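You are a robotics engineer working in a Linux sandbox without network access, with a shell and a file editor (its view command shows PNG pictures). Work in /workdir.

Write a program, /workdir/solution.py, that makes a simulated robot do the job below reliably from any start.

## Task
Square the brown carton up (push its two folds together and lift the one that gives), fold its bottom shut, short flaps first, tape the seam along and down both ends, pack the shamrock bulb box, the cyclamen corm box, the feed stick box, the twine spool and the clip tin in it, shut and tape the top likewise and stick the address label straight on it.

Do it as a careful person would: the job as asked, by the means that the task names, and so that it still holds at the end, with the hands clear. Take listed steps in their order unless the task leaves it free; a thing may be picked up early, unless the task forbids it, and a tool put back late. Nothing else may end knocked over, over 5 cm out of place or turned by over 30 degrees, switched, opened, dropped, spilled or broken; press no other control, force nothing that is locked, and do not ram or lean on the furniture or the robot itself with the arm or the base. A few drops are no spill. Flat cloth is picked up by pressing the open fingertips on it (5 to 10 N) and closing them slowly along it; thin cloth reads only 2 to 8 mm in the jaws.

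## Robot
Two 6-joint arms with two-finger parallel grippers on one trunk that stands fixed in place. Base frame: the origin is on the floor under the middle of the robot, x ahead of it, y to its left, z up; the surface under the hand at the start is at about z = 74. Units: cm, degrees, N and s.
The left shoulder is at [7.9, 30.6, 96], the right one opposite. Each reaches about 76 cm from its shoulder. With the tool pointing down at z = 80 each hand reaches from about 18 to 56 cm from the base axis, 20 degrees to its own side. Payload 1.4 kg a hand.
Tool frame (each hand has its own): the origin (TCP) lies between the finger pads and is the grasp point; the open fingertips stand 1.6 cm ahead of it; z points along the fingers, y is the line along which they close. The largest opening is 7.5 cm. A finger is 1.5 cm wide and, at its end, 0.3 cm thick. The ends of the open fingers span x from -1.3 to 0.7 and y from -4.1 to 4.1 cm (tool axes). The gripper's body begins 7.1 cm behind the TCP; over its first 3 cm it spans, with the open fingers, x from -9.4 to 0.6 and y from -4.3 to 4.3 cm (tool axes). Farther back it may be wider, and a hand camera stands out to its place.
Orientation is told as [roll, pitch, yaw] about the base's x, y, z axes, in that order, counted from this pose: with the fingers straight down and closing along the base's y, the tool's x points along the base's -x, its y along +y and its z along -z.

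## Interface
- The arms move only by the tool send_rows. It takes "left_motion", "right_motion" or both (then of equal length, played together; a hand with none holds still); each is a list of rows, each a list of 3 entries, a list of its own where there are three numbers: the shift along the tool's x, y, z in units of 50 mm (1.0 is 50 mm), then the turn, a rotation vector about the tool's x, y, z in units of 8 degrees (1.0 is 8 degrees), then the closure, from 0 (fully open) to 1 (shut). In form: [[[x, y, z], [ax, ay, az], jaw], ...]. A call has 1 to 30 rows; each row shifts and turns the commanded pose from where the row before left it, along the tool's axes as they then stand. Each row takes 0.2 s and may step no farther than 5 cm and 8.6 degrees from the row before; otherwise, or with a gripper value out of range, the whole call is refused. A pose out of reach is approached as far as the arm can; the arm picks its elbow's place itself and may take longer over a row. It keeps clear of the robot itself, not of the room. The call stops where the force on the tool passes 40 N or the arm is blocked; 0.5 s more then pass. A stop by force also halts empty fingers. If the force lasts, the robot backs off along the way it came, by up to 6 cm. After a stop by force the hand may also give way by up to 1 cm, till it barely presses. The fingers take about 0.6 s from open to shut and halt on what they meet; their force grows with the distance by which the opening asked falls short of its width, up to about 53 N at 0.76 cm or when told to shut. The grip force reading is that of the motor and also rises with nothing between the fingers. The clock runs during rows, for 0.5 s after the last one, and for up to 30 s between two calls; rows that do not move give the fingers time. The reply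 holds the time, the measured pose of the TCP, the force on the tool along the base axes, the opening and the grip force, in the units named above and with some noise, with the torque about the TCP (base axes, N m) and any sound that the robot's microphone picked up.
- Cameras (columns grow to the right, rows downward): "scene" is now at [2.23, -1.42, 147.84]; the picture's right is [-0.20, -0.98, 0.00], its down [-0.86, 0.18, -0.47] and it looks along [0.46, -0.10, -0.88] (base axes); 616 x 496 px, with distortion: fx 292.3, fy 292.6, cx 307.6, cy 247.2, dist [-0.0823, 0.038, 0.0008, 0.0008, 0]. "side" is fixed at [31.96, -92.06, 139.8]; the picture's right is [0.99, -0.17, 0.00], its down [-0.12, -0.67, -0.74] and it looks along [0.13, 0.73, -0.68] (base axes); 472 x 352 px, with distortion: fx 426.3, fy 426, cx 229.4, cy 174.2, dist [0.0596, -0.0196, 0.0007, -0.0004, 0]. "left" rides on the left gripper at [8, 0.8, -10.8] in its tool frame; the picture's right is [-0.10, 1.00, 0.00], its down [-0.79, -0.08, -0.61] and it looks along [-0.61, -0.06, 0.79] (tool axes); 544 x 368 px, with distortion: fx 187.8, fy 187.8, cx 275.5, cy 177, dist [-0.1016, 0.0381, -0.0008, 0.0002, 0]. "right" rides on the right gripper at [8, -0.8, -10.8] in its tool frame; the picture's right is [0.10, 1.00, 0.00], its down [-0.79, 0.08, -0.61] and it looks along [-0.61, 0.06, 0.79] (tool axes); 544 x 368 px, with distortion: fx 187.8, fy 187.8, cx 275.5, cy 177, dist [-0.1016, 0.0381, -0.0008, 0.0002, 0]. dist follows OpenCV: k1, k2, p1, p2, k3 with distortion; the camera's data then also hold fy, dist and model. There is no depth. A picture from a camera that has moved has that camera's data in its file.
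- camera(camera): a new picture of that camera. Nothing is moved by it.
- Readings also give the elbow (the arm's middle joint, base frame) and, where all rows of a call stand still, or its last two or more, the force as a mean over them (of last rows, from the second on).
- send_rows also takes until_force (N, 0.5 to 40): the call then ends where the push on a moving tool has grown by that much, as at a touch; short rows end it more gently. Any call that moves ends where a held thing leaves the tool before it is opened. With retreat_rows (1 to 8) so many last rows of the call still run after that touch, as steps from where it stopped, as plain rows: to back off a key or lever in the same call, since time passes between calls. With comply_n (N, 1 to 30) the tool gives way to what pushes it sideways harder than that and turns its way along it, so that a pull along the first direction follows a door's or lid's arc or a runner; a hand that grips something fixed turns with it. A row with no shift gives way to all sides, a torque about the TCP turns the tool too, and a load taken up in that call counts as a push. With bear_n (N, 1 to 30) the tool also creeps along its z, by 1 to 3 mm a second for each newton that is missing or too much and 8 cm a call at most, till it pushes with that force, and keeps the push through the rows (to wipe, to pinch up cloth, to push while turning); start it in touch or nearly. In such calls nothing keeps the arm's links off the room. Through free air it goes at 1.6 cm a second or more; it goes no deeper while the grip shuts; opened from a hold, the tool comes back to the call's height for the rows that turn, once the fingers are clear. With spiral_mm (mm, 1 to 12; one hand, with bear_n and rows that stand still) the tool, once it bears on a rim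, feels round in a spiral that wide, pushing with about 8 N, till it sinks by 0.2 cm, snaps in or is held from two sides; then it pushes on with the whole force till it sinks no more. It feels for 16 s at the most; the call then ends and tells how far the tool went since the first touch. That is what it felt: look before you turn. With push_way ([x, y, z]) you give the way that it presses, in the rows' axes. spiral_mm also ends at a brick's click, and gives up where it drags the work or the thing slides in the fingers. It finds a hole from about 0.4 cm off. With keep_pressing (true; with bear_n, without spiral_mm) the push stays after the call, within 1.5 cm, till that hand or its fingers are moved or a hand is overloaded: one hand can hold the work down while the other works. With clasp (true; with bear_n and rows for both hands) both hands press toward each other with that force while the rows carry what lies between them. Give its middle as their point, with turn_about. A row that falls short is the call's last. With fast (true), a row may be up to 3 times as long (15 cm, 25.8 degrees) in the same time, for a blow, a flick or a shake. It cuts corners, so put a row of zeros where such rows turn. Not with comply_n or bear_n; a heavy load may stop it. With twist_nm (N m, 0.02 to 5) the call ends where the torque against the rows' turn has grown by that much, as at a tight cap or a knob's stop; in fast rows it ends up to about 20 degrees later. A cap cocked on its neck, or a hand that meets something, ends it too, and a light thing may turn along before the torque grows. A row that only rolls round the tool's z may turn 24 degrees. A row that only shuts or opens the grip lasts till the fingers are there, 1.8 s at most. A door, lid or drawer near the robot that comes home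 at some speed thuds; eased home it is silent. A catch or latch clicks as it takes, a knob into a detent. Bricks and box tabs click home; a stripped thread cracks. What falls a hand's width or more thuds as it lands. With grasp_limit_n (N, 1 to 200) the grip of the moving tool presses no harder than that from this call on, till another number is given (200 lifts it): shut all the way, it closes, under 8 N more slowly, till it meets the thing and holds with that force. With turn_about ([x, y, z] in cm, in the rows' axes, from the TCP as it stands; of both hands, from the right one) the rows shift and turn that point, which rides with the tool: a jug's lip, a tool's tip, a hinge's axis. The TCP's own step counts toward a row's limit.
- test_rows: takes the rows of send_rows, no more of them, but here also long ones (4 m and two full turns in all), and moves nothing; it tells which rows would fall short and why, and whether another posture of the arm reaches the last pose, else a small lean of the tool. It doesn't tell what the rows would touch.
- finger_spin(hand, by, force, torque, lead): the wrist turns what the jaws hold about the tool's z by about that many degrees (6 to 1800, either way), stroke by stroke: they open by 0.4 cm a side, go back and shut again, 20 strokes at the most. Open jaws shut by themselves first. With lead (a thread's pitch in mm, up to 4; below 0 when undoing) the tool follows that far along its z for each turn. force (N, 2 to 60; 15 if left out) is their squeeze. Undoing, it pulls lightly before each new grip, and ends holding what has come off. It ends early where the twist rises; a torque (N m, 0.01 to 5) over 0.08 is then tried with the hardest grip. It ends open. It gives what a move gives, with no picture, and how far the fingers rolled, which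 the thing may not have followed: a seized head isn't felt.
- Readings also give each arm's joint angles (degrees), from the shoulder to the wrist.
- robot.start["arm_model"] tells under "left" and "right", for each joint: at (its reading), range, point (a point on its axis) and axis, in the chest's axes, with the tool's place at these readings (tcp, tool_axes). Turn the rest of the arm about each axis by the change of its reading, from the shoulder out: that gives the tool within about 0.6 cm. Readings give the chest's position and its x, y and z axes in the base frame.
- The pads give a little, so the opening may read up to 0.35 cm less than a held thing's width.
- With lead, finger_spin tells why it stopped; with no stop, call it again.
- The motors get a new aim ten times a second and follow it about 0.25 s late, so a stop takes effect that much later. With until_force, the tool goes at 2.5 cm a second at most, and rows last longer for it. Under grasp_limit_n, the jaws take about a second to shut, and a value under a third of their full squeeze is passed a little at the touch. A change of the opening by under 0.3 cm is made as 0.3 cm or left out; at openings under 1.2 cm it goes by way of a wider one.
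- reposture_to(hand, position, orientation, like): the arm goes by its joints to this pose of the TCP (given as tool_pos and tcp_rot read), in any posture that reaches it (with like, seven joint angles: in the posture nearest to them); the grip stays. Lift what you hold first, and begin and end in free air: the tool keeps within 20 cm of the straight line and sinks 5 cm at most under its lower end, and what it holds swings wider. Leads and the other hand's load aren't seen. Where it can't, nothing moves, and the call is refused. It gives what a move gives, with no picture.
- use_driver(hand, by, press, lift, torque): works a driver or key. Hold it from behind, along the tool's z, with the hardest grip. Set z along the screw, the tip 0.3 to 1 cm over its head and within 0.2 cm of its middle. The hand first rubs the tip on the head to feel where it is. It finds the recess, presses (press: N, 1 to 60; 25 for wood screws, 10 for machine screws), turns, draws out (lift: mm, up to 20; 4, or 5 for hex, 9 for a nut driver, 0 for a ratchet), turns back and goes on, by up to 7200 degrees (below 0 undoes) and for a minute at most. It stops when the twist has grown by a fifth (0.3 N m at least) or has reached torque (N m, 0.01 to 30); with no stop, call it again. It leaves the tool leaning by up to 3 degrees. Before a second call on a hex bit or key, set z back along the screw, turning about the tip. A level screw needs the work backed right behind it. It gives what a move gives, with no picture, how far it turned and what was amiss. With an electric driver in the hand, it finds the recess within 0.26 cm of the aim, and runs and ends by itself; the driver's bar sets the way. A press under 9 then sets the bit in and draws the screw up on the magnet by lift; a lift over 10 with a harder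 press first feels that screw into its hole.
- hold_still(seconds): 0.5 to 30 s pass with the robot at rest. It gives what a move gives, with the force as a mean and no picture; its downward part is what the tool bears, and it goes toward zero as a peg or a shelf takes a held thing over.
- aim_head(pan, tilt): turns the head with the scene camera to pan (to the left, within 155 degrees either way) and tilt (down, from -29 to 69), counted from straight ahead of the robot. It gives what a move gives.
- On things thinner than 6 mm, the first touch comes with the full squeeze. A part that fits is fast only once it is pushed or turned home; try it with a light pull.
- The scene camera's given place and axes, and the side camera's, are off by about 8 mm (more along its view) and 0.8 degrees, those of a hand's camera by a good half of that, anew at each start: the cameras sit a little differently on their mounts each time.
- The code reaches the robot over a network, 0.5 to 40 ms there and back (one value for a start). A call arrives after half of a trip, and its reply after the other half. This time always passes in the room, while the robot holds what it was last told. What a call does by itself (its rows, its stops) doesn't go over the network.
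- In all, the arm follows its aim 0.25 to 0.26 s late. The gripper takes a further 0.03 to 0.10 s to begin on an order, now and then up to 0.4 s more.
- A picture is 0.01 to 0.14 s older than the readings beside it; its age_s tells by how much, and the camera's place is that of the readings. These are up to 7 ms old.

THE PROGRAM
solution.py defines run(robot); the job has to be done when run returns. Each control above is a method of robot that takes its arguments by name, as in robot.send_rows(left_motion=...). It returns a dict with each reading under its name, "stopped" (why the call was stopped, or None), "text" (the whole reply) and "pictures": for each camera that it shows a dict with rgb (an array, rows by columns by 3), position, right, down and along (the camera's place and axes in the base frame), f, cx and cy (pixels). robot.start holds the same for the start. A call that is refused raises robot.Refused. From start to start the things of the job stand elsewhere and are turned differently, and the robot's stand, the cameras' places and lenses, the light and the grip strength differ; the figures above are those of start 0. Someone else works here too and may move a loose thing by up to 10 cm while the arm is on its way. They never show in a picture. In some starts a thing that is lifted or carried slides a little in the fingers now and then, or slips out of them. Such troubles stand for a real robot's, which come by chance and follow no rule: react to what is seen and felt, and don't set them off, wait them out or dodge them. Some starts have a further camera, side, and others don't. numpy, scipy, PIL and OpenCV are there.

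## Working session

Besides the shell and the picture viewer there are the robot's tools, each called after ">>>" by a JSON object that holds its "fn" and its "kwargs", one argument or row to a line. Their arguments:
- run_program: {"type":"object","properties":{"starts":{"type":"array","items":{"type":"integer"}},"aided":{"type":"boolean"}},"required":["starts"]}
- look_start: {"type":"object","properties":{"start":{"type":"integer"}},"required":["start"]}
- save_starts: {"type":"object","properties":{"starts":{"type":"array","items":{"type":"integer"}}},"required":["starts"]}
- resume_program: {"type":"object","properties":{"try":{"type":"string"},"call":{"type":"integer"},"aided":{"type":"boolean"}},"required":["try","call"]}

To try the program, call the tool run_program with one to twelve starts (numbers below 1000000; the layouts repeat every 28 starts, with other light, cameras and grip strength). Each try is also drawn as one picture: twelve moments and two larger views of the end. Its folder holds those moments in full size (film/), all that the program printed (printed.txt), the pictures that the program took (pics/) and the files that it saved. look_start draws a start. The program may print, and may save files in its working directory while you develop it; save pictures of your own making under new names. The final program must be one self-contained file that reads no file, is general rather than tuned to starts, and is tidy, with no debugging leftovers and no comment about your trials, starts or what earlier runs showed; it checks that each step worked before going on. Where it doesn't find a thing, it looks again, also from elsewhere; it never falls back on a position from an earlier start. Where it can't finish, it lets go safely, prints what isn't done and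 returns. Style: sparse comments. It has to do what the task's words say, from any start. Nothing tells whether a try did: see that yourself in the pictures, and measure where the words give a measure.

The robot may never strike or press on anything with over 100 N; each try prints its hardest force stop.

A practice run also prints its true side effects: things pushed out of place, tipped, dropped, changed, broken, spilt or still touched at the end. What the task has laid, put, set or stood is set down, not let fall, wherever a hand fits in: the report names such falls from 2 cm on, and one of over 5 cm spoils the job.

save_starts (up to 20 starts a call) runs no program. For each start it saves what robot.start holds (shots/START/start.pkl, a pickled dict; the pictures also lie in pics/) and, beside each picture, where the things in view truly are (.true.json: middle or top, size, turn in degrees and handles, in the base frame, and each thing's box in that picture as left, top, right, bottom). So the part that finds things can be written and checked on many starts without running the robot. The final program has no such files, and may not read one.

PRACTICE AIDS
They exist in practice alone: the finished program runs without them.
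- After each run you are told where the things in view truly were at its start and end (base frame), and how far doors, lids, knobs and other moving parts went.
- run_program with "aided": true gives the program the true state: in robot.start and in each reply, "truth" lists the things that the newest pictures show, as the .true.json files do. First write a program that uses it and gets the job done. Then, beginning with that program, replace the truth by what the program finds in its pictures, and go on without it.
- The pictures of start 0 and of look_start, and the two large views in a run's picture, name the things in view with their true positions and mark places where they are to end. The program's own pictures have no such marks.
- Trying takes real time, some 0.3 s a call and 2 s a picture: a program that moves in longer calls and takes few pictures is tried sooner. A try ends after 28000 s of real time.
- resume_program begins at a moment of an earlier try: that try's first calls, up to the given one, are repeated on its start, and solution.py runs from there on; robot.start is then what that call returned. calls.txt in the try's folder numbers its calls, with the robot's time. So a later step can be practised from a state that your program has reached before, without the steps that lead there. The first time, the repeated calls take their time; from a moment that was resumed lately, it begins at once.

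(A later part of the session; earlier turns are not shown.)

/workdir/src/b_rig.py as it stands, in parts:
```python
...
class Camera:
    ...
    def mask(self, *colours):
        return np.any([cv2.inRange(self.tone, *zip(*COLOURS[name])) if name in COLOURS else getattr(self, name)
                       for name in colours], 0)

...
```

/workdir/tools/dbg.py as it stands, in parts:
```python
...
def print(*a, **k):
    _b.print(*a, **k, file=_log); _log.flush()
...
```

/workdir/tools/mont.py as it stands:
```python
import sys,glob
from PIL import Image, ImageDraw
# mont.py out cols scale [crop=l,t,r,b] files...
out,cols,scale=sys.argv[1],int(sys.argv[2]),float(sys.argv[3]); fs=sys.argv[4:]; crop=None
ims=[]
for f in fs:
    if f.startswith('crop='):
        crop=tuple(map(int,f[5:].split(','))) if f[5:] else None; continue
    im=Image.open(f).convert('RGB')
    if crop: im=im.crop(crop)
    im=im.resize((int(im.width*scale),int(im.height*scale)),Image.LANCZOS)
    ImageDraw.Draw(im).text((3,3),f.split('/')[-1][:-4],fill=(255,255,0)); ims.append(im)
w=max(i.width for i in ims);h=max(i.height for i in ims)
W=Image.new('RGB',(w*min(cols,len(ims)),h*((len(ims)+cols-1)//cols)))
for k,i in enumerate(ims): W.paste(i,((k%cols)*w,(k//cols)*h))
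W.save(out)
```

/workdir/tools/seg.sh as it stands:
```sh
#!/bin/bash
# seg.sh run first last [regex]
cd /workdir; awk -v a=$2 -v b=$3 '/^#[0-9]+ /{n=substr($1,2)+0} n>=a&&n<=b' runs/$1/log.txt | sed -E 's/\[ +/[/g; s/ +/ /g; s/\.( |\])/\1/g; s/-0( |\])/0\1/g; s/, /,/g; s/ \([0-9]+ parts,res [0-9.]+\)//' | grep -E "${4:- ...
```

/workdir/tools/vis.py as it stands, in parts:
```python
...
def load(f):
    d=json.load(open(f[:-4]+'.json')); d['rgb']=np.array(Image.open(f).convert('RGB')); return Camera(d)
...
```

View /workdir/runs/123_start181/pics/005_scene.png

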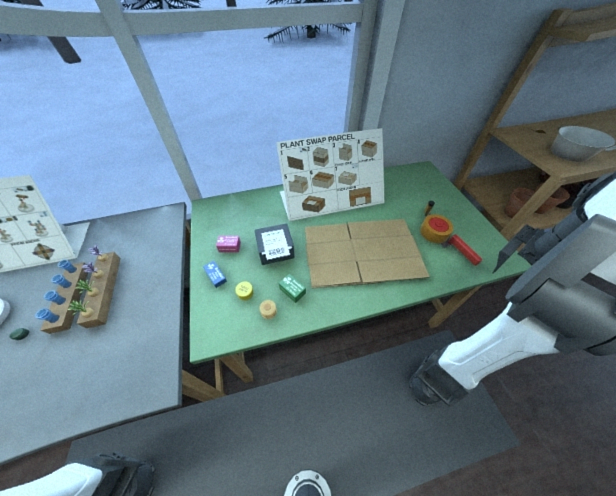

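```bash
cd /workdir && cat src/b_rig.py; cat tools/vis.py
```

```text
# ---- Cameras and motion ----

class Failed(Exception):
    pass


# Ranges of log(green / red), log(green / blue) and log brightness, counted from the table's colour.
COLOURS = {
    "table": ((-0.12, 0.11), (-0.15, 0.15), (-1.6, 0.45)),
    "green": ((0.12, 1.0), (-0.08, 0.7), (-2.0, 0.6)),
    "pink": ((-1.5, -0.38), (-1.2, -0.27), (-1.5, 1.0)),
    "blue": ((-0.14, 0.8), (-1.3, -0.32), (-2.0, 0.8)),
    "yellow": ((-0.4, -0.1), (0.25, 2.0), (-1.2, 0.9)),
    "tan": ((-0.58, -0.3), (0.0, 0.36), (-1.0, 0.7)),
    "white": ((-0.36, -0.12), (-0.34, -0.03), (0.15, 1.2)),
    "grey": ((-0.36, -0.05), (-0.5, -0.14), (-3.0, 1.2)),
    "card": ((-0.62, -0.24), (-0.08, 0.42), (-1.3, 0.6)),
    "tape": ((-1.2, -0.45), (0.42, 2.0), (-1.6, 0.5)),
    "red": ((-3.0, -0.85), (-0.6, 0.3), (-2.0, 0.5)),
    "warm": ((-3.0, -0.4), (-0.7, 2.0), (-2.0, 1.0)),
}


class Camera:
    def __init__(self, data):
        self.rgb = np.ascontiguousarray(data["rgb"])
        self.pos = np.array(data["position"], float)
        axes = np.column_stack([data["right"], data["down"], data["along"]])
        self.R = Rotation.from_matrix(axes).as_matrix()
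        self.K = np.array([[data["f"], 0, data["cx"]], [0, data.get("fy", data["f"]), data["cy"]], [0, 0, 1]])
        self.dist = np.array(data.get("dist", np.zeros(5)), float)
        self.smooth = cv2.GaussianBlur(self.rgb.astype(np.float32), (0, 0), 0.7) + 4
        red, green, blue = cv2.split(np.log(self.smooth))
        tone = np.dstack([green - red, green - blue, (red + green + blue) / 3])
        table = np.float32((0.23, 0.21, 4.9))
        for wide in ((0.14, 0.26, 1), (0.11, 0.12, 1), (0.1, 0.1, 1)):
            like = tone[(np.abs(tone - table) < wide).all(-1)]
            table = np.median(like, 0) if len(like) > 3000 else table
        self.tone = tone - table

    def mask(self, *colours):
        return np.any([cv2.inRange(self.tone, *zip(*COLOURS[name])) if name in COLOURS else getattr(self, name)
                       for name in colours], 0)

    @cached_property
    def printed(self):
        """Fine white print on green, which blurs to the table's colour."""
        light, table = self.tone[..., 2], self.mask("table")
        grain = cv2.GaussianBlur(np.abs(light - cv2.medianBlur(light, 5)), (0, 0), 1.5)
        return table & (light > -0.25) & (grain > 0.012 + 1.5 * np.median(grain[table]))

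    @cached_property
    def sheen(self):
        """Green in glare: of the table's colour, but bluer than the table round it."""
        table = self.mask("table")
        blue = cv2.GaussianBlur(self.tone[..., 0] - self.tone[..., 1], (0, 0), 1.0)
        around = cv2.medianBlur(np.uint8(np.clip(blue * table * 400 + 128, 0, 255)), 121) / 400 - 0.32
        return cv2.morphologyEx(np.uint8(table & (blue > around + 0.055)), cv2.MORPH_OPEN, np.ones((3, 3))) > 0

    def project(self, points):
        c = (np.asarray(points, float) - self.pos) @ self.R
        depth = np.maximum(c[..., 2], 1e-3)
        x, y = np.clip(c[..., 0] / depth, -4, 4), np.clip(c[..., 1] / depth, -4, 4)
        k1, k2, p1, p2, k3 = self.dist
        r2 = x * x + y * y
        k = np.polyval([k3, k2, k1, 1], np.minimum(r2, 4))
        u = x * k + 2 * p1 * x * y + p2 * (r2 + 2 * x * x)
        v = y * k + p1 * (r2 + 2 * y * y) + 2 * p2 * x * y
        return np.stack([u * self.K[0, 0] + self.K[0, 2], v * self.K[1, 1] + self.K[1, 2]], -1)

    def rays(self, pixels):
        px = np.asarray(pixels, float)
        stop = (cv2.TERM_CRITERIA_COUNT, 20, 0)
        xy = cv2.undistortPointsIter(px.reshape(-1, 1, 2), self.K, self.dist, None, None, stop).reshape(px.shape)
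        return np.concatenate([xy, np.ones(px.shape[:-1] + (1,))], -1) @ self.R.T

    def cast(self, points, z):
        """Where the points appear on a level plane."""
        d = points - self.pos
        return self.pos + d * ((z - self.pos[2]) / np.minimum(d[..., 2:], -0.5))


GIVE = np.degrees(1 / vec(80, 80, 80, 10, 10, 10))
SCATTER = np.diag(vec(0.22, 0.22, 0.22, 0.38, 0.38, 0.38) ** 2)
NO_PUSH = (np.zeros(3), np.zeros(3))


class Arm:
    """One arm's errors (joint zeros, base shift, camera mount) and the load that bends it."""

    def __init__(self, hand):
        self.hand = hand
        self.errors = np.zeros(15)
        self.weight = NO_PUSH

    def true_pose(self, p, R, errors=None):
        errors = self.errors if errors is None else errors
        _, _, p, R = chain(self.hand, solve_arm(self.hand, p, R)[0] + errors[:6])
        return p + errors[6:9], R

    def joints(self, p, R):
        return solve_arm(self.hand, p - self.errors[6:9], R)[0]

    def command(self, p, R, push):
        """The pose to ask for so that the tool comes to p, R, pushing with (force, point in the tool)."""
        q = self.joints(p, R)
        torque = np.zeros(6)
        for force, point in (self.weight, (-push[0], push[1])):
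            torque += joint_torques(self.hand, q, p - self.errors[6:9] + R @ point, force)
        return chain(self.hand, q - self.errors[:6] - GIVE * torque)[2:]

    def reach(self, p, R, push=NO_PUSH):
        """How many degrees the nearest joint stays from its limit."""
        plain = margin(self.hand, p - self.errors[6:9], R)
        return plain if plain < -5 else min(plain + 6, margin(self.hand, *self.command(p, R, push)))


class Rig:
    """Turns way points in true coordinates into rows."""

    def __init__(self, robot):
        self.robot = robot
        self.last = robot.start
        self.arms = {h: Arm(h) for h in HANDS}
        self.head_error = np.zeros(6)
        self.heard = ""
        self.cmd = {h: self.reading(h) for h in HANDS}
        self.doubts = {h: (self.cmd[h][0], 0 * SCATTER) for h in HANDS}
        self.goal = {}
        for h in HANDS:
            self.sync(h, 0.0)

    def sync(self, hand, jaw=None):
        self.goal[hand] = [*self.pose(hand), self.goal[hand][2] if jaw is None else jaw, NO_PUSH]

    def settle(self, hand):
        """Near its limits the robot may change its aim unasked; a Kalman filter follows that from rests in free air."""
        if self.arms[hand].weight[0].any():
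            return
        (p0, R0), (p, R), (at, doubt) = self.cmd[hand], self.reading(hand), self.doubts[hand]
        lever = np.eye(6)
        lever[:3, 3:] = np.radians(np.cross(np.eye(3), p - at)).T
        doubt, miss = lever @ doubt @ lever.T + 0.025 * SCATTER, np.r_[p - p0, rotvec(R @ R0.T)]
        if miss @ np.linalg.solve(doubt + SCATTER, miss) > 22:
            doubt = doubt + 25 * SCATTER
        gain = doubt @ np.linalg.inv(doubt + SCATTER)
        self.cmd[hand] = p0 + gain[:3] @ miss, from_rotvec(gain[3:] @ miss) @ R0
        self.doubts[hand] = p, doubt - gain @ doubt

    def reading(self, hand):
        return np.array(self.last[hand + "_tool_pos"], float), rpy(*self.last[hand + "_tcp_rot"])

    def pose(self, hand):
        return self.arms[hand].true_pose(*self.reading(hand))

    def opening(self, hand):
        return self.last[hand + "_opening"]

    def look(self, name):
        cam = Camera(self.robot.camera(camera=name)["pictures"][name])
        cam.name, cam.given = name, (cam.pos, cam.R)
        if name in HANDS:
            cam.reading, cam.opening = self.reading(name), self.opening(name)
        return self.place(cam)

    def place(self, cam, errors=None):
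        pos, R = cam.given
        if cam.name in HANDS:
            errors = self.arms[cam.name].errors if errors is None else errors
            p0, R0 = cam.reading
            p1, R1 = self.arms[cam.name].true_pose(p0, R0, errors)
            cam.pos = p1 + R1 @ (R0.T @ (pos - p0) + errors[12:])
            cam.R = R1 @ from_rotvec(errors[9:12]) @ R0.T @ R
        elif cam.name == "scene":
            errors = self.head_error if errors is None else errors
            cam.pos, cam.R = pos + R @ errors[3:], R @ from_rotvec(errors[:3])
        return cam

    def wait(self, seconds):
        self.last = self.robot.hold_still(seconds=seconds)

    def head(self, pan, tilt):
        self.last = self.robot.aim_head(pan=float(pan), tilt=float(tilt))

    def follow(self, paths, step=3.0, spin=7.0, **options):
        """paths: for each hand a list of (position, axes, jaw, push); None keeps the value before."""
        now = {h: self.goal[h] for h in paths}
        tracks = {h: [] for h in paths}
        for i in range(max(map(len, paths.values()))):
            goal, count = {}, 1
            for h, path in paths.items():
                given = (tuple(path[i]) if i < len(path) else ()) + (None,) * 4
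                goal[h] = [now[h][k] if given[k] is None else given[k] for k in range(4)]
                far = max(np.linalg.norm(goal[h][0] - now[h][0]),
                          np.linalg.norm(goal[h][0] - now[h][0] + 0.4 * (goal[h][3][0] - now[h][3][0]))) / step
                round_ = np.linalg.norm(rotvec(now[h][1].T @ goal[h][1])) / spin
                count = max(count, int(np.ceil(max(far, round_) - 1e-6)))
            for h in paths:
                (p0, R0, _, f0), (p1, R1, jaw, f1) = now[h], goal[h]
                twist = rotvec(R0.T @ R1)
                for s in np.arange(1, count + 1) / count:
                    push = (f0[0] + (f1[0] - f0[0]) * s, f1[1] if f1[0].any() else f0[1])
                    tracks[h].append([p0 + (p1 - p0) * s, R0 @ from_rotvec(twist * s), jaw, push])
                now[h] = goal[h]
        return self.play(tracks, options)

    def play(self, tracks, options):
        """Gives False where the arms were stopped, or fell well short of a pose."""
        rows, stations = {h: [] for h in tracks}, []
        at = {h: self.cmd[h] for h in tracks}
        length = len(next(iter(tracks.values())))
        for i in range(length):
            to = {h: reachable(h, *self.arms[h].command(t[i][0], t[i][1], t[i][3]), t[i][3][1])
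                  for h, t in tracks.items()}
            shift, twist = {h: to[h][0] - at[h][0] for h in tracks}, {h: rotvec(at[h][1].T @ to[h][1]) for h in tracks}
            count = int(max(max(np.linalg.norm(shift[h]) / 4.9, np.linalg.norm(twist[h]) / 8.4) for h in tracks)) + 1
            for _ in range(count):
                for h, (p, R) in at.items():
                    rows[h].append([(R.T @ shift[h] / count / 5).tolist(), (twist[h] / count / 8).tolist(),
                                    float(tracks[h][i][2])])
                at = {h: (p + shift[h] / count, R @ from_rotvec(twist[h] / count)) for h, (p, R) in at.items()}
                stations.append((i, at))
            at = to
        chunk = int(np.ceil(len(stations) / np.ceil(len(stations) / 30)))
        for i in range(0, len(stations), chunk):
            self.last = self.robot.send_rows(**{h + "_motion": r[i:i + chunk] for h, r in rows.items()}, **options)
            self.heard += self.last.get("heard", "")
            if self.last["stopped"] or "out of reach" in self.last["text"]:
                short = re.search(r"row (\d+): [^;]*; short by ([\d.]+) cm and ([\d.]+) degrees", self.last["text"])
                row, far, askew = map(float,
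                                      short.groups()) if short and not self.last["stopped"] else (1, np.inf, np.inf)
                done, asked = stations[i + int(row) - 1]
                for h in HANDS if self.last["stopped"] else tracks:
                    p, R = self.reading(h)
                    pressing = h in asked and np.linalg.norm(asked[h][0] - p) > far + 0.7
                    self.cmd[h], self.doubts[h] = asked[h] if pressing else (p, R), (p, 10 * SCATTER)
                for h in tracks:
                    self.sync(h, rows[h][i:i + chunk][-1][2])
                if far > 2.5 or askew > 10:
                    return False
                return self.play({h: t[done + 1:] for h, t in tracks.items()},
                                 options) if done + 1 < length else self.arrive(tracks)
        self.cmd.update(at)
        return self.arrive(tracks)

    def arrive(self, tracks):
        self.goal.update({h: track[-1] for h, track in tracks.items()})
        return True

    def move(self, hand, p=None, R=None, jaw=None, push=None, **options):
        return self.follow({hand: [(p, R, jaw, push)]}, **options)
import json,sys,glob,pickle
import numpy as np, cv2
from PIL import Image, ImageDraw
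for _f in sorted(glob.glob('/workdir/src/*.py')): exec(open(_f).read())
np.set_printoptions(precision=2,suppress=True,linewidth=200)
def load(f):
    d=json.load(open(f[:-4]+'.json')); d['rgb']=np.array(Image.open(f).convert('RGB')); return Camera(d)
def tri(obs):
    A=np.zeros((3,3));b=np.zeros(3)
    for c,px in obs:
        d=unit(c.rays(np.array(px,float))); M=np.eye(3)-np.outer(d,d); A+=M;b+=M@c.pos
    p=np.linalg.solve(A,b)
    return p,[np.round(c.project(p)-px,1) for c,px in obs]
def ortho(c,o,ex,ey,w,h,res=0.1):
    u,v=np.meshgrid(np.arange(0,w,res),np.arange(0,h,res))
    px=c.project(o+u[...,None]*ex+v[...,None]*ey).astype(np.float32)
    return cv2.remap(c.rgb,px[...,0],px[...,1],cv2.INTER_CUBIC)
def records(run):
    out=[]
    with open(sorted(glob.glob(f'/workdir/runs/{run}*'))[0]+'/rec.pkl','rb') as f:
        while True:
            try: out.append(pickle.load(f))
            except EOFError: break
    return out
def cam_of(rec,name=None):
    P=rec[2]['pictures']; d=dict(P[name] if name else list(P.values())[0]); d['rgb']=cv2.imdecode(d['rgb'],1); return Camera(d)
def thing(rec,name):
    for t in rec[2].get('truth',[]):
        if t['name']==name: return t
def pose_of(rec,h): return np.array(rec[2][h+'_tool_pos']),rpy(*rec[2][h+'_tcp_rot'])
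def replay(run):
    """rig + cameras of a recorded run (no calibration applied)"""
    rs=records(run)
    class FR: start=dict(rs[0][2])
    rig=Rig(FR()); cams=[]
    for i,r in enumerate(rs[1:],1):
        if r[0]=='camera':
            name=r[1]['camera']; c=cam_of(r); c.name,c.given,c.truth,c.n=name,(c.pos,c.R),{t['name']:t for t in r[2].get('truth',[])},i
            if name in HANDS: c.reading,c.opening=rig.reading(name),rig.opening(name)
            cams.append(c)
        elif 'left_tool_pos' in r[2]: rig.last=r[2]
    return rig,cams
def draw(cam,solids,im=None,col=(255,255,0),pts=None):
    im=cam.rgb.copy() if im is None else im
    for p in outline(cam,solids,.5)[1]: im[int(p[1]+.5),int(p[0]+.5)]=col
    if pts is not None:
        for p in pts: im[int(p[1]+.5),int(p[0]+.5)]=(255,0,0)
    return im
def save(ims,cols,scale=1,f='a'):
    ims=[cv2.resize(i,None,fx=scale,fy=scale,interpolation=cv2.INTER_AREA if scale<1 else cv2.INTER_NEAREST) for i in ims]; h=max(i.shape[0] for i in ims); w=max(i.shape[1] for i in ims)
    ims=[np.pad(i,((0,h-i.shape[0]),(0,w-i.shape[1]),(0,0))) for i in ims]; ims+=[0*ims[0]]*(-len(ims)%cols)
    Image.fromarray(np.vstack([np.hstack(ims[i:i+cols]) for i in range(0,len(ims),cols)])).save(f'/workdir/v/{f}.png')
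def calibrated(run):
    rig,cams=replay(run); sc=cams[0]; tb=find_table(sc); fl=find_flat(sc)
    use=[sc]+[c for c in cams if c.name=='left'][:6]+[c for c in cams if c.name=='right'][:6]
    tb,fl=calibrate(rig,[sc],tb,fl,(8,4,3))
    if len(use)>1: tb,fl=calibrate(rig,use,tb,fl,(30,20,10,5,3))
    for c in cams: rig.place(c)
    return rig,cams,tb,fl
sys.path.insert(0,'/workdir/tools'); from layouts import layout
def true_flat(n):
    t=layout(n)['brown carton inside']; true=vec(*t['top'][:2],0)+heading(t['yaw']+90)*4.5; true[2]=t['yaw']; return true
def shot(n):
    class FR: start=pickle.load(open(f'/workdir/shots/{n}/start.pkl','rb'))
    rig=Rig(FR()); c=Camera(FR.start['pictures']['scene']); c.name,c.given='scene',(c.pos,c.R)
    tb=find_table(c); fl=true_flat(n); tb,fl=calibrate(rig,[c],tb,fl,(10,6,4,3)); return rig,c,tb,fl
def to_seen(n,fl,p):
    t=true_flat(n); return turn(Z,fl[2]-t[2])@(vec(*p)-vec(*t[:2],0))+vec(*fl[:2],0)
def fit_truth(truth,guess):
    obs=[];a=guess.shear;fl=guess.flaps.copy();W=('front','right','back','left')
    for t in truth.values():
        w=t['name'].split()
        if t['name']=='brown carton': obs.append((None,0,t['centre']))
        elif 'carton' in w and w[-1]=='wall':
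            obs.append((None,W.index(w[2]),t['centre'])); a=180-t['now'] if w[2]=='back' else t['now']
        elif 'carton' in w and w[-1]=='flap':
            e=int(w[3]=='top'); fl[e,W.index(w[2])]=t['now']; obs.append((e,W.index(w[2]),t['pivot']))
    if len(obs)<3: return None
    def make(x): return Carton(guess.middle+x[:3],from_rotvec(x[3:6])@guess.axes,a,fl)
    def f(x):
        c=make(x); return np.r_[np.concatenate([(c.wall(i)[0] if e is None else c.flap(e,i)[0])-p for e,i,p in obs]),x*.002]
    return make(least_squares(f,np.zeros(6)).x)
def state_of(run):
    f=sorted(glob.glob(f'/workdir/runs/{run}*/state*.pkl'),key=lambda f:int(f.split('state')[-1][:-4]))[-1]; return pickle.load(open(f,'rb'))
def placed(run):
    """cameras of a run with the run's own calibration"""
    rig,cams=replay(run); st=state_of(run); rig.head_error=st['rig']['head_error']
    for h in HANDS: rig.arms[h].errors=st['rig']['arms'][h]['errors']
    return rig,[rig.place(c) for c in cams]
def crop(cam,im,p,r=110):
    u,v=cam.project(np.array(p,float)).astype(int); return im[max(v-r,0):v+r,max(u-r,0):u+r]
def job_at(run,step):
    """the saved state at a step's start"""
    d=sorted(glob.glob(f'/workdir/runs/{run}*'))[0]; K={c.__name__:c for c in (Box,Carton,Item,Arm)}
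    def live(o):
        if isinstance(o,dict) and '__kind' in o:
            x=object.__new__(K[o['__kind']]); x.__dict__.update({k:live(v) for k,v in o.items() if k!='__kind'}); return x
        if isinstance(o,dict): return {k:live(v) for k,v in o.items()}
        if type(o) in (list,tuple): return type(o)(live(v) for v in o)
        return o
    s=[x for x in (live(pickle.load(open(f,'rb'))) for f in glob.glob(d+'/state*.pkl')) if x['step']==step][0]
    rs=records(run)
    class FR: start=dict(rs[0][2])
    J=Job(FR()); vars(J).update(s['job']); vars(J.rig).update(s['rig']); vars(J.room).update(s['room']); return J,rs

def to_rpy(R): return Rotation.from_matrix(R @ DOWN).as_euler("xyz", degrees=True)
Rig.force=lambda self,hand: np.array(self.last.get(hand + "_mean force", self.last[hand + "_ft_force"]), float)
```

```bash
cd /workdir && cat > /tmp/t.py <<'E'
exec(open('tools/vis.py').read())
for f in ['005_scene','000_scene','000_left','000_right']:
    c=load(f'runs/123_start181/pics/{f}.png')
    red, green, blue = cv2.split(np.log(c.smooth))
    tone = np.dstack([green - red, green - blue, (red + green + blue) / 3])
    print(f,(tone-c.tone)[0,0], c.mask('table').sum())
    if f=='005_scene': print('table',tone[310:320,330:340].mean((0,1)),tone[200:210,400:410].mean((0,1)),'card',tone[240:250,370:380].mean((0,1)), 'grey',tone[350:360,100:110].mean((0,1)))
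E
python3 /tmp/t.py; ls shots | wc -l; ls runs | wc -l
```

```text
005_scene [ 0.18 -0.09  4.69] 145264
table [0.37 0.14 5.07] [0.43 0.19 4.68] card [-0.01  0.23  4.94] grey [ 0.19 -0.1   5.12]
000_scene [ 0.18 -0.09  4.66] 121295
000_left [0.24 0.23 4.98] 19186
000_right [0.24 0.24 4.89] 59755
68
234
```

```bash
cd /workdir && W=200 tools/seg.sh 123_start180 55 80; ls runs/123_start180/pics | head -60 | tr '\n' ' '
```

```text
#55 129s go<set_down | l p[38.4 26.9 81.7] e[-0.3 -0.1 -0.4] a1 F[4 0 -2] o4.69
#56 131s set_down<relay | l p[38.7 27 76.9] e[0.1 0 0.1] a1 F[0 0 0] o4.69
#57 132s release<set_down | l p[38.7 27 76.9] e[0.1 0 0.1] a1 F[1 0 0] o5.91
#58 134s set_down<relay | l p[38.5 27 83.9] e[-0.2 0 -0.2] a0 F[1 0 -2] o5.91
#59 141s go<rest | l p[26 46 101.8] e[0 0 -0.2] a0 F[0 -1 -3] o5.91
#61 149s go<pick | r p[52.9 -4.8 84.3] e[-0.1 -0.2 0.2] a0 F[-2 -1 0] o6.99
#62 SEE cyclamen corm box by right: [52.9 -2.9 76 ] y-84 TRUE [52.9,-3.2,76.0] y-85.0 t0
#63 151s pick<relay | r p[53.2 -4.3 77.5] e[0.1 -0.1 0.4] a0 F[1 1 1] o6.99
#64 154s pick<relay | r p[53.1 -4.3 77.2] e[0 0 0.1] a0 F[2 0 0] o4.75
#65 155s pick<relay | r p[52.8 -4.4 81.2] e[-0.3 -0.1 -0.9] a1 F[-7 -2 -2] o4.75
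#66 160s go<set_down | r p[49.8 3 81.6] e[-0.4 -0.2 -0.5] a1 F[-4 -4 0] o4.75
#67 162s set_down<relay | r p[50.2 3.2 77.3] e[0 0 0.5] a0 F[-1 -1 1] o4.71
#68 163s release<set_down | r p[50.2 3.3 77.2] e[0 0.1 0.4] a0 F[1 1 0] o5.91
#69 164s set_down<relay | r p[50.1 3.2 83.7] e[0 0 -0.4] a0 F[-1 -2 -2] o5.91
#71 173s go<rest | r p[24.1 -52.1 103 ] e[0.1 -0.1 0 ] a0 F[1 0 1] o5.91
#73 184s go<square | l p[45.7 -9.9 81.7] e[0.1 0.2 0.2] a1 F[-7 5 0] o0.0
#74 189s go<square | r p[45.2 -56.8 82 ] e[-0.2 0 0.2] a0 F[1 -3 -1] o0.0
Trouble in squaring the carton: the carton does not stand as it should.
#78 190s let_go<recover | l p[45.9 -9.7 81.7] e[0.2 0.2 0 ] a0 F[-7 5 0] o0.0 | r p[45.2 -56.9 82 ] e[0 -0.1 0 ] a0 F[0 -1 0] o0.0
#79 192s let_go<recover | l p[45.5 -9 84.7] e[-0.3 0 -0.7] a1 F[-1 -1 0] o0.0
#80 193s let_go<recover | r p[44.3 -57.2 84.9] e[0 0.2 -0.6] a1 F[2 -4 0] o0.0
000_left.json 000_left.png 000_right.json 000_right.png 000_scene.json 000_scene.png 000_side.json 000_side.png 006_scene.json 006_scene.png 012_left.json 012_left.png 017_left.json 017_left.png 021_left.json 021_left.png 025_left.json 025_left.png 029_left.json 029_left.png 033_left.json 033_left.png 041_right.json 041_right.png 045_right.json 045_right.png 049_right.json 049_right.png 053_right.json 053_right.png 057_right.json 057_right.png 061_right.json 061_right.png 063_scene.json 063_scene.png 069_left.json 069_left.png 083_right.json 083_right.png 100_scene.json 100_scene.png 101_scene.json 101_scene.png 102_scene.json 102_scene.png 106_scene.json 106_scene.png 107_scene.json 107_scene.png 108_scene.json 108_scene.png 115_scene.json 115_scene.png 116_scene.json 116_scene.png 117_scene.json 117_scene.png 122_scene.json 122_scene.png 
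```

```bash
cd /workdir && python3 tools/mont.py v/a.png 2 2 crop=200,130,500,380 runs/123_start180/pics/063_scene.png runs/123_start180/pics/100_scene.png; cat src/h_square.py
```

```text
# ---- Squaring and turning the carton ----

def jaw_for(opening):
    return float(np.clip(1 - opening / 7.5, 0, 1))


def pressed(poses, jaw, forces, point=TIP):
    forces = np.broadcast_to(forces, (len(poses), 3))
    return [(p, R, jaw, (force, point)) for (p, R), force in zip(poses, forces)]


def spun(z, x, angles=(0, -50, 50, -100, 100)):
    return [aim(z, turn(z, a) @ x) for a in angles]


def swept_zones(poses, opening):
    """The ground that a hand passes over at the height of the items."""
    points = np.vstack([np.vstack(hand_points(opening)) @ R.T + p for p, R in poses])
    low = np.float32(points[points[:, 2] < TABLE + 4.3, :2])
    return [Box(vec(*middle, TABLE), turn(Z, yaw), (*size, 60))
            for middle, size, yaw in [cv2.minAreaRect(low)]] if len(low) else []


# The tube's angle, its shift to the right, the push along the right wall and across it, and the right hand's lean.
CRACKING = [(2, 0, 21, 0), (9, 0, 21, 2), (15, 0, 17, 3.5), (26, 0, 12, 3.5), (36, 0, 10, 3), (47, 0, 9, 3),
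            (58, 0, 8, 3), (69, 0, 7, 3)]
RAISING = [(0, 0, 7, 2, 10), (26, 0, 10, 3.5, 10), (36, 0, 9, 3, 10), (47, 0, 8, 3, 7), (60, 0, 7, 3, 0),
           (75, 0, 8, 3, -10), (90, 0, 8, 3, -23),
           (90, 0.2, 7, 3, -23), (90, 9, 7, 3, -23), (105, 9, 10, 2.5, -35), (120, 9, 7, 2.5, -42)]
SQUARE, AJAR = 8, 7
CLASP = 4.8


class Tube:
    """The carton's states on the way through some steps, a centimetre left of where it lies."""

    def __init__(self, flat, steps):
        self.ex, self.ey = ex, ey = flat.axes[:, 0], flat.axes[:, 2]
        angles = [max(step[0], flat.shear) for step in steps]
        feet = [vec(*flat.wall(0)[0][:2], TABLE) + ex * (step[1] * (flat.shear < 50) - 1) for step in steps]
        self.states = [lying_carton(foot, ex, angle) for foot, angle in zip(feet, angles)]
        self.scenes = [state.panels() for state in self.states]
        self.left = [foot - ey * 3 - ex * 12.6 + Z * (2.5 if step[1] else 0.1) for foot, step in zip(feet, steps)]
        self.right = [foot - ey * 3 + ex * 12 + self.way(angle) * 17 + Z * CARD for foot, angle in zip(feet, angles)]
        self.pushes = [self.way(angle + 90) * step[3] - self.way(angle) * step[2] for angle, step in zip(angles, steps)]
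        self.braces = [ex * (3 + step[1] / 3) if step[1] else ex * (-push @ ex - 1) - Z * 4
                       for push, step in zip(self.pushes, steps)]

    def way(self, angle):
        return self.ex * cos(angle) + Z * sin(angle)

    def leaning(self, side, swing, lean, flip=1):
        d = turn(Z, side * swing) @ self.ex * side
        return aim(d * sin(lean) - Z * cos(lean), -cross(Z, d) * side * flip)


class Squarer(Eyes):
    cracks, overfolds, hover = 0, 0, 0.5

    def bracing(self, flat, **more):
        """The left fingertip's path at the left fold, and how hard the hand is put to it."""
        room, tube = self.room, Tube(flat, RAISING[:SQUARE + 1])
        choices = [tube.leaning(1, 0, 35, -1)] + [tube.leaning(1, swing, 35 + swing / 8) for swing in (0, 25, 50, 65)]
        poses = room.stroke("left", tube.left[:2], choices, tube.scenes, stiff=(20, 20, 20), wanted=1.5,
                            other=(), **more)
        cost = room.cost
        poses += room.stroke("left", tube.left[2:], [poses[-1][1]], tube.scenes[2:], after=poses[-1][1],
                             other=(), **more)
        return pressed(poses, 1, tube.braces), max(cost, room.cost / 1.5)

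    def cracking(self, flat, **more):
        """The right fingertip's corner in the right fold."""
        tube, corner = Tube(flat, CRACKING), vec(0.7, 0.3, 1.6)
        choices = [tube.leaning(-1, *pair) for pair in ((60, 47), (40, 44), (20, 42))]
        tips, scenes = [tube.right[0] + tube.ex * 3] + tube.right, tube.scenes[:1] + tube.scenes
        poses = self.room.stroke("right", tips, choices, scenes, point=corner, stiff=(10, 10, 10), wanted=1.5,
                                 other=(), **more)
        return pressed(poses[1:], 1, tube.pushes, corner), self.room.cost

    def raising(self, flat, **more):
        """The right fingers' flank on the right fold, leaning over it more and more, and farther with each go."""
        steps = RAISING + [(139 + 4 * self.overfolds, 9, 4, 2.5, -46)]
        tube = Tube(flat, steps)
        axes = [aim(-tube.way(90 - step[4]) + tube.ey * 0.15, -tube.ey) for step in steps]
        flank = vec(0, -0.8 * np.sign(axes[0][:, 1] @ tube.ex), 0.4)
        tips = [tip + Z * 0.3 for tip in tube.right]
        poses = self.room.stroke("right", tips, [axes], tube.scenes, point=flank, stiff=(6, 0.7, 6), other=(), **more)
        return pressed(poses, 1, tube.pushes, flank), 2 * self.room.cost

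    def squaring_cost(self, flat, bound=np.inf):
        cost = 0
        for plan, weight in ((self.bracing, 1.7), (self.cracking, 1), (self.raising, 1)):
            if cost < bound:
                cost = max(cost, weight * plan(flat, skip=("item",))[1])
        return cost

    def opening_place(self, bearable):
        """The flat carton as it lies or, if the hands lack room there, slid to the nearest place where they have it."""
        flat = self.carton
        best = (0 if flat.shear > AJAR else self.squaring_cost(flat), flat)
        if best[0] < bearable:
            return flat
        foot, way = flat.wall(0)[0], bearing(flat.axes[:, 0])
        fixed = [box for key, box in self.room.boxes.items() if not key.startswith(("table", "item"))]

        def gap(carton):
            points = carton.edges()
            return min(points[:, 0].min() - 16.8, *(box.distance(points).min() for box in fixed))

        shifts = product((0, -4, -8, -12, 4), (0, -4, 4), (0, -88 - way, -98 - way))
        for dx, dy, yaw in sorted(shifts, key=lambda d: np.hypot(*d[:2]) + 0.15 * abs(d[2]))[1:]:
            half, there = (lying_carton(foot + vec(dx, dy, 0) * s, heading(way + yaw * s), 2) for s in (0.5, 1))
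            if there.middle[0] > self.table[0] + 8 and gap(there) > 1.2 and gap(half) > min(gap(flat), 1.2):
                best = min(best, (self.squaring_cost(there, best[0]), there), key=lambda option: option[0])
                if best[0] < 2.5:
                    break
        return best[1]

    def gun_gap(self, place):
        """From the gun at that place to the carton, or to the hand that comes down beside the right fold."""
        p, R = self.cracking(self.carton)[0][0][:2]
        points = np.vstack([np.vstack(hand_points(0)) @ R.T + p + self.carton.axes[:, 0] * 3, self.carton.edges()])
        return min(box.distance(points).min() for box in gun_boxes(place).values())

    def dragging(self, hand, ends, s, t):
        """A cost, the poses of an upright fingertip on the flat carton at both ends of its way, and its shift."""
        tips = [c.wall(0)[0] + c.axes[:, 0] * s + c.axes[:, 2] * t + Z for c in ends]
        out = heading(bearing(tips[0] - shoulder(hand)))
        bent = Box(PLATFORM.middle, PLATFORM.axes, PLATFORM.half * 2 + 7)
        choices = [R for lean in (10, 28) for R in spun(out * sin(lean) - Z * cos(lean), -out, (0, 60, -60))]
        poses = self.room.stroke(hand, tips, choices, [[bent]] * 2, stiff=(2, 2, 0.3), play=8,
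                                 skip=("table",), other=())
        return self.room.cost - 0.1 * t, *poses, tips[1] - tips[0]

    def slide(self, there):
        """Drags the flat carton under the fingertips of both hands."""
        flat, paths = self.carton, {}
        for hand, spots in zip(HANDS, ([(-2, 3), (-5, -3), (-8, -9)], [(21, 3), (21, -5)])):
            _, start, end, way = min((self.dragging(hand, (flat, there), *spot) for spot in spots),
                                     key=lambda option: option[0])
            pull = way / max(np.linalg.norm(way), 3) * 3 - Z * 9
            paths[hand] = [start, (*start, 1, (-Z * 9, TIP)), (*start, 1, (pull, TIP)), end, (),
                           (*end, 1, (-Z * 9, TIP)), (*end, 1, NO_PUSH)]
            self.go(hand, start[0] + Z * 4, start[1], 1)
        if moved(flat, self.see_carton()) < 2:
            self.must(paths, step=0.7, spin=2.5)
            self.must({hand: [(path[-1][0] + Z * 6,)] for hand, path in paths.items()})
            self.rest(*HANDS)
            self.see_carton(there, reach=8)

    def square(self):
        """Pushes the folds together, lifts the right one and folds the tube past square, so that it stays open."""
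        flat = self.carton
        ex, ajar = flat.axes[:, 0], flat.shear > AJAR
        left, right = self.bracing(flat)[0], (self.raising if ajar else self.cracking)(flat)[0]
        self.go("left", left[0][0] + Z * 6, left[0][1], 1)
        self.go("right", right[0][0] + ex * 3 + Z * 6, right[0][1], 1)
        if moved(flat, self.see_carton()) > 0.8:
            return
        self.must({"left": [(left[0][0] + Z,)]}, step=1.5)
        self.must({"left": [(*left[0][:3], (-Z * 3, TIP))]}, step=0.3)
        if not ajar:
            self.crack(flat, left[0], right)
            there = Tube(flat, CRACKING).states[2]
            seen = self.see_tube(there, (18, 6), AJAR)
            shift = (seen.wall(0)[0] - there.wall(0)[0]) @ there.axes
            if seen.shear <= AJAR or np.linalg.norm(shift * (1, 1, 0.5)) > 1.8:
                self.must({"left": [(None, None, 1, NO_PUSH), (left[0][0] + Z * 6,)]}, step=0.8)
                self.rest(*HANDS)
                self.see_tube(seen, (18, 6), AJAR)
                return
            flat = lying_carton(flat.wall(0)[0], ex, seen.shear)
            right = self.raising(flat)[0]
            self.go("right", right[0][0] + ex * 3 + Z * 3, right[0][1], 1, 1.5)
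        self.raise_tube(flat, left, right)
        self.see_tube(self.carton, (88, 58, 28))

    def crack(self, flat, left, right):
        """The right fingertip has to meet the fold between its two layers, so its height is felt from the table."""
        rig, tube = self.rig, Tube(flat, CRACKING)
        p, R, _, (_, corner) = right[0]
        ex = tube.ex
        left = pressed([left[:2]] * len(right), 1, tube.braces)
        self.must({"right": [(p + ex * 3 + Z * 0.5,)]}, step=1.5)
        self.must({"right": [(p + ex * 3 - Z * 0.5, R, 1, (-Z * 3, corner))]}, step=0.3)
        level = rig.pose("right")[0][2] + self.hover
        p = vec(*p[:2], level)
        for gap in (3, 2.6, 2.2, 1.8):
            self.must({"right": [(p + ex * gap, R, 1, NO_PUSH)]}, step=0.3)
            p[2] += 0.7 * (level - rig.pose("right")[0][2])
        self.must({"right": [(p, R, 1, (-ex * 4, corner))]}, step=0.3)
        self.cracks += 1
        self.hover = np.clip(0.6 + level - rig.pose("right")[0][2], 0.33, 0.6) + self.room.rng.uniform(-0.06, 0.06)
        light = (None, None, None, (ex * 3 - Z * 4, TIP))
        if (p - rig.pose("right")[0]) @ ex < 1.3:
            self.must({"left": [light, left[0]], "right": [(p, R, 1, (-ex * 7, corner)), (p, R, 1, right[0][3])]},
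                      step=0.6)
            self.must({"left": left[1:], "right": right[1:]}, step=0.6)
            self.must({"left": [light], "right": [pose[:3] + (NO_PUSH,) for pose in right[:2:-1]]}, step=1)
            p, R = right[3][:2]
        self.must({"right": [(p + ex * 4, R, 1, NO_PUSH)]}, step=0.8)

    def raise_tube(self, flat, left, right):
        tube = Tube(flat, RAISING)
        p, R, _, (_, flank) = right[0]
        ex = tube.ex
        self.must({"right": [(p + ex * 2.5, R)]}, step=1.2)
        self.must({"right": [(p, R, 1, (-ex * 3, flank))]}, step=0.4)
        self.must({"left": left, "right": right[:len(left)]}, step=0.6)
        p, R = left[-1][:2]
        self.must({"left": [(p - ex * 2 + Z, R, 1, NO_PUSH), (p - ex * 3 + Z * 4,)]})
        self.carton = tube.states[SQUARE]
        self.rest("left")
        self.must({"right": right[SQUARE + 1:]}, step=0.6)
        self.rig.wait(2)
        self.overfolds += 1
        p, R = right[SQUARE][:2]
        self.must({"right": right[-2:SQUARE - 1:-1] + [(p, R, 1, NO_PUSH)]}, step=0.8)
        self.must({"right": [(p + tube.way(30) * 5,), (p + tube.way(30) * 9 + Z * 3,)]}, step=0.6)

    def clasp_plan(self, place, way, roll, lift):
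        """The shut right fingertips on one end wall, and on the other the open left ones, which turn the carton and
        keep it square. Fingers hold on a wall only while they are nearly level.
        Gives the carton's states, the hands' poses, the left opening and a cost."""
        room, carton = self.room, self.carton
        start = bearing(carton.axes[:, 0])
        square = 92 + np.clip(0.5 * (90 - carton.shear), -6, 6) if carton.limp else 90.0
        states = [carton] * 2
        for s in np.linspace(0, 1, 7):
            state = carton.but(shear=carton.shear + (square - carton.shear) * min(2 * s, 1)).rolled(roll * s)
            states.append(state.at(carton.middle + (vec(*place, 0) - carton.middle) * s,
                                   start + wrap(way - start) * s).on_table(lift))
        states += [states[-1].on_table(-0.2), states[-1].on_table()]
        ups = np.sign(np.round(carton.axes[2] + states[-1].axes[2]))
        scenes, frames = [c.panels() for c in states], [c.frame() for c in states]
        low = carton.stance == UPRIGHT and not roll and not self.packed
        away = np.r_[1, np.zeros(len(states) - 2), 1]
        tips = {h: [c.wall(i)[0] - c.wall(i)[1] * 4.5 * ups[1] + c.axes[:, 2] * (1.5 + low) * ups[2]
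                    + c.wall(i)[2] * (CARD / 2 + 3 * off) + Z * 2.5 * off
                    for c, off in zip(states, away)] for h, i in zip(HANDS, (3, 1))}
        if low:
            choices = [[aim(ex * cos(30) - Z * sin(30), ey * side) for ex, ey, _ in frames] for side in (-1, 1)]
            left = room.stroke("left", tips["left"], choices, scenes, stiff=(3, 1, 1), play=8, other=())
        else:
            sides = [side for side in (Z, -Z, Y, -Y)[:2 if carton.limp else 4]
                     if max(c.axes[2] @ side for c in states) < 0.3]
            choices = [[aim(-c.wall(3)[2], c.axes @ side) for c in states] for side in sides]
            left = room.stroke("left", tips["left"], choices, scenes, opening=CLASP, stiff=(30, 0.8, 30),
                               play=15 if roll else 30, slack=2, dip=9, other=())
        cost = room.cost
        for rises, more in (((22, 10), dict(play=10, dip=10)), ((40, 65, 90), dict(play=30))):
            choices = [[aim(-ex, Z * sin(a) - ey * cos(a)) @ turn(Y, -27) for ex, ey, _ in frames] for a in rises]
            right = room.stroke("right", tips["right"], choices, scenes, point=FRONT, stiff=(3, 0.8, 1), slack=0,
                                other=(), **more)
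            if roll or room.cost < 8:
                break
        return states, {"left": left, "right": right}, CLASP * (not low), cost + room.cost

    def carry(self, place, way, roll=0, lift=1.2):
        """Takes the carton between both hands, rolls it about its seam and sets it down with the seam a given way."""
        rig = self.rig
        for _ in range(5):
            states, poses, opening, _ = self.clasp_plan(place, way, roll, lift)
            if self.clear(self.zones + swept_zones(poses["left"], opening), 0.8):
                continue
            force = 8.5 if roll else 13 if not opening else 11 if self.packed else 7
            squeeze = np.array([c.axes[:, 0] for c in states[1:-1]]) * force
            paths = {"left": pressed(poses["left"][1:-1], jaw_for(opening), squeeze),
                     "right": pressed(poses["right"][1:-1], 1, -squeeze)}
            for h in HANDS:
                self.go(h, *poses[h][0], paths[h][0][2])
            if moved(self.carton, self.see_carton()) < 1:
                break
        else:
            raise Failed("the carton does not stay where it is")
        self.must({h: [paths[h][0][:3]] for h in HANDS}, step=0.7)
        self.must({h: [(None, None, None, (paths[h][0][3][0] * k / 5, TIP)) for k in range(1, 6)] for h in HANDS})
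        for first, last in ((1, 4), (4, 6), (6, 8)):
            self.must({h: paths[h][first:last] for h in HANDS}, step=1.0, spin=4)
            tips = [p + R @ TIP for p, R in map(rig.pose, HANDS)]
            if (tips[1] - tips[0]) @ states[last].axes[:, 0] < LONG - 3:
                print("The carton has slipped from the hands.")
                break
        else:
            self.must({h: paths[h][-1:] for h in HANDS}, step=0.5)
            last = len(states) - 1
        self.must({h: [(None, None, None, (rig.goal[h][3][0] * k / 4, TIP)) for k in (3, 2, 1, 0)] for h in HANDS})
        out = {h: states[last].axes[:, 0] * side for h, side in zip(HANDS, (-1, 1))}
        self.must({h: [(rig.goal[h][0] + out[h] * 1.5,), (rig.goal[h][0] + out[h] * 3 + Z * 2.5,)]
                   for h in HANDS}, step=0.8)
        ends = (states[-1], states[0]) if roll else states[-1:]
        self.see_carton(*(c.but(shear=90.0).at(states[last].middle, bearing(states[last].axes[:, 0])) for c in ends))

    def bring(self, place, way, within=2.0):
        """Shifts the carton, lifted only while it stands on open flaps. Packed, it would drift in one long turn."""
        swing = wrap(way - bearing(self.carton.axes[:, 0]))
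        if self.packed and abs(swing) > 22:
            self.carry(place, way - swing / 2, 0, 0)
        for slack in (0, 1.5, 2.5, 3.5):
            square = abs(self.carton.shear - 90) < 4 + slack * (1 if self.carton.stance else 5)
            if square and moved(self.carton, self.carton.at(place, way)) < within + slack:
                return
            self.carry(place, way, 0, 1.2 * (self.carton.stance == BOTTOM_UP))
        raise Failed("the carton did not come to its place")
```

View /workdir/v/a.png

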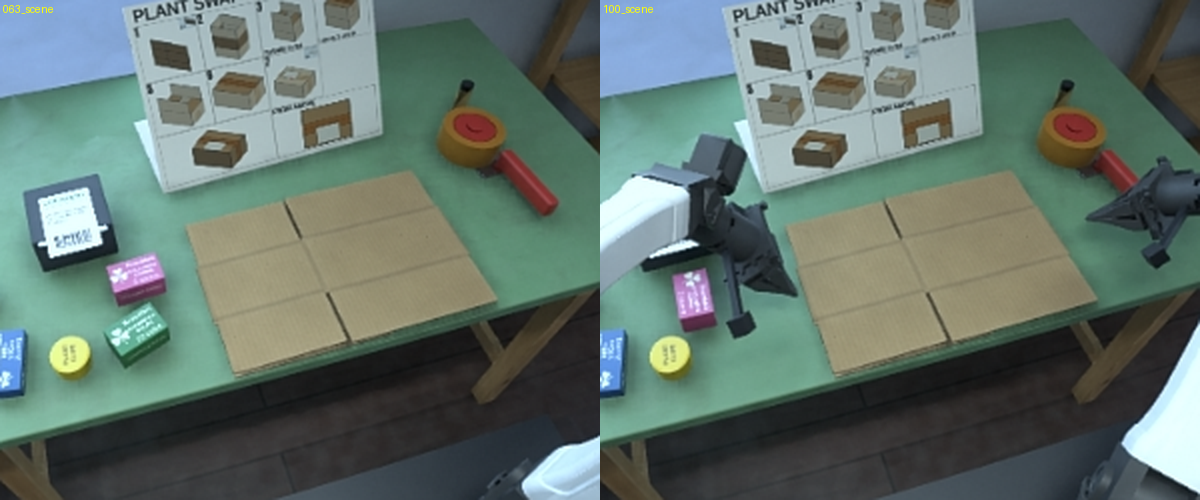

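```bash
cd /workdir && cat > /tmp/t.py <<'E'
exec(open('tools/vis.py').read())
for f in ['006_scene','063_scene','100_scene','101_scene','106_scene','115_scene']:
    c=load(f'runs/123_start180/pics/{f}.png')
    red, green, blue = cv2.split(np.log(c.smooth))
    tone = np.dstack([green - red, green - blue, (red + green + blue) / 3])
    print(f,(tone-c.tone)[0,0], c.mask('table').sum())
import os
rows=[]
seen=set()
fs=glob.glob('shots/*/pics/000_*.png')+glob.glob('runs/*/pics/000_*.png')
print(len(fs), fs[:3], os.listdir(glob.glob('shots/*')[0]+'/pics'))
E
python3 /tmp/t.py; du -sh runs; df -h . | tail -1
```

```text
006_scene [0.37 0.13 4.84] 32590
063_scene [0.37 0.13 4.86] 32617
100_scene [ 0.14 -0.08  4.58] 121368
101_scene [ 0.14 -0.08  4.58] 121427
106_scene [ 0.14 -0.08  4.58] 122765
115_scene [0.37 0.13 4.87] 32538
416 ['shots/3/pics/000_scene.png', 'shots/3/pics/000_left.png', 'shots/3/pics/000_right.png'] ['000_scene.png', '000_left.json', '000_left.png', '000_side.true.json', '000_scene.json', '000_scene.true.json', '000_right.true.json', '000_right.png', '000_left.true.json', '000_side.json', '000_right.json', '000_side.png']
5.5G	runs
/dev/vda        252G  8.2G   74G  10% /
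```

>>> {"fn": "save_starts", "kwargs": {
  "starts": [1000,1001,1002,1003,1004,1005,1006,1007,1008,1009,1010,1011,1012,1013,1014,1015,1016,1017,1018,1019]
}}

```text
shots/1000: start.pkl, pics/000_scene.true.json, pics/000_right.true.json, pics/000_left.true.json, pics/000_side.true.json
shots/1001: start.pkl, pics/000_scene.true.json, pics/000_right.true.json, pics/000_left.true.json, pics/000_side.true.json
shots/1002: start.pkl, pics/000_scene.true.json, pics/000_right.true.json, pics/000_left.true.json, pics/000_side.true.json
shots/1003: start.pkl, pics/000_scene.true.json, pics/000_right.true.json, pics/000_left.true.json, pics/000_side.true.json
shots/1004: start.pkl, pics/000_scene.true.json, pics/000_right.true.json, pics/000_left.true.json, pics/000_side.true.json
shots/1005: start.pkl, pics/000_scene.true.json, pics/000_right.true.json, pics/000_left.true.json, pics/000_side.true.json
shots/1006: start.pkl, pics/000_scene.true.json, pics/000_right.true.json, pics/000_left.true.json, pics/000_side.true.json
shots/1007: start.pkl, pics/000_scene.true.json, pics/000_right.true.json, pics/000_left.true.json, pics/000_side.true.json
shots/1008: start.pkl, pics/000_scene.true.json, pics/000_right.true.json, pics/000_left.true.json, pics/000_side.true.json
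shots/1009: start.pkl, pics/000_scene.true.json, pics/000_right.true.json, pics/000_left.true.json, pics/000_side.true.json
shots/1010: start.pkl, pics/000_scene.true.json, pics/000_right.true.json, pics/000_left.true.json, pics/000_side.true.json
shots/1011: start.pkl, pics/000_scene.true.json, pics/000_right.true.json, pics/000_left.true.json, pics/000_side.true.json
shots/1012: start.pkl, pics/000_scene.true.json, pics/000_right.true.json, pics/000_left.true.json, pics/000_side.true.json
shots/1013: start.pkl, pics/000_scene.true.json, pics/000_right.true.json, pics/000_left.true.json, pics/000_side.true.json
shots/1014: start.pkl, pics/000_scene.true.json, pics/000_right.true.json, pics/000_left.true.json, pics/000_side.true.json
shots/1015: start.pkl, pics/000_scene.true.json, pics/000_right.true.json, pics/000_left.true.json, pics/000_side.true.json
shots/1016: start.pkl, pics/000_scene.true.json, pics/000_right.true.json, pics/000_left.true.json, pics/000_side.true.json
shots/1017: start.pkl, pics/000_scene.true.json, pics/000_right.true.json, pics/000_left.true.json, pics/000_side.true.json
shots/1018: start.pkl, pics/000_scene.true.json, pics/000_right.true.json, pics/000_left.true.json, pics/000_side.true.json
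shots/1019: start.pkl, pics/000_scene.true.json, pics/000_right.true.json, pics/000_left.true.json, pics/000_side.true.json
```

>>> {"fn": "save_starts", "kwargs": {
  "starts": [1020,1021,1022,1023,1024,1025,1026,1027,1028,1029,1030,1031,1032,1033,1034,1035,1036,1037,1038,1039]
}}

```text
shots/1020: start.pkl, pics/000_scene.true.json, pics/000_right.true.json, pics/000_left.true.json, pics/000_side.true.json
shots/1021: start.pkl, pics/000_scene.true.json, pics/000_right.true.json, pics/000_left.true.json, pics/000_side.true.json
shots/1022: start.pkl, pics/000_scene.true.json, pics/000_right.true.json, pics/000_left.true.json, pics/000_side.true.json
shots/1023: start.pkl, pics/000_scene.true.json, pics/000_right.true.json, pics/000_left.true.json, pics/000_side.true.json
shots/1024: start.pkl, pics/000_scene.true.json, pics/000_right.true.json, pics/000_left.true.json, pics/000_side.true.json
shots/1025: start.pkl, pics/000_scene.true.json, pics/000_right.true.json, pics/000_left.true.json, pics/000_side.true.json
shots/1026: start.pkl, pics/000_scene.true.json, pics/000_right.true.json, pics/000_left.true.json, pics/000_side.true.json
shots/1027: start.pkl, pics/000_scene.true.json, pics/000_right.true.json, pics/000_left.true.json, pics/000_side.true.json
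shots/1028: start.pkl, pics/000_scene.true.json, pics/000_right.true.json, pics/000_left.true.json, pics/000_side.true.json
shots/1029: start.pkl, pics/000_scene.true.json, pics/000_right.true.json, pics/000_left.true.json, pics/000_side.true.json
shots/1030: start.pkl, pics/000_scene.true.json, pics/000_right.true.json, pics/000_left.true.json, pics/000_side.true.json
shots/1031: start.pkl, pics/000_scene.true.json, pics/000_right.true.json, pics/000_left.true.json, pics/000_side.true.json
shots/1032: start.pkl, pics/000_scene.true.json, pics/000_right.true.json, pics/000_left.true.json, pics/000_side.true.json
shots/1033: start.pkl, pics/000_scene.true.json, pics/000_right.true.json, pics/000_left.true.json, pics/000_side.true.json
shots/1034: start.pkl, pics/000_scene.true.json, pics/000_right.true.json, pics/000_left.true.json, pics/000_side.true.json
shots/1035: start.pkl, pics/000_scene.true.json, pics/000_right.true.json, pics/000_left.true.json, pics/000_side.true.json
shots/1036: start.pkl, pics/000_scene.true.json, pics/000_right.true.json, pics/000_left.true.json, pics/000_side.true.json
shots/1037: start.pkl, pics/000_scene.true.json, pics/000_right.true.json, pics/000_left.true.json, pics/000_side.true.json
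shots/1038: start.pkl, pics/000_scene.true.json, pics/000_right.true.json, pics/000_left.true.json, pics/000_side.true.json
shots/1039: start.pkl, pics/000_scene.true.json, pics/000_right.true.json, pics/000_left.true.json, pics/000_side.true.json
```

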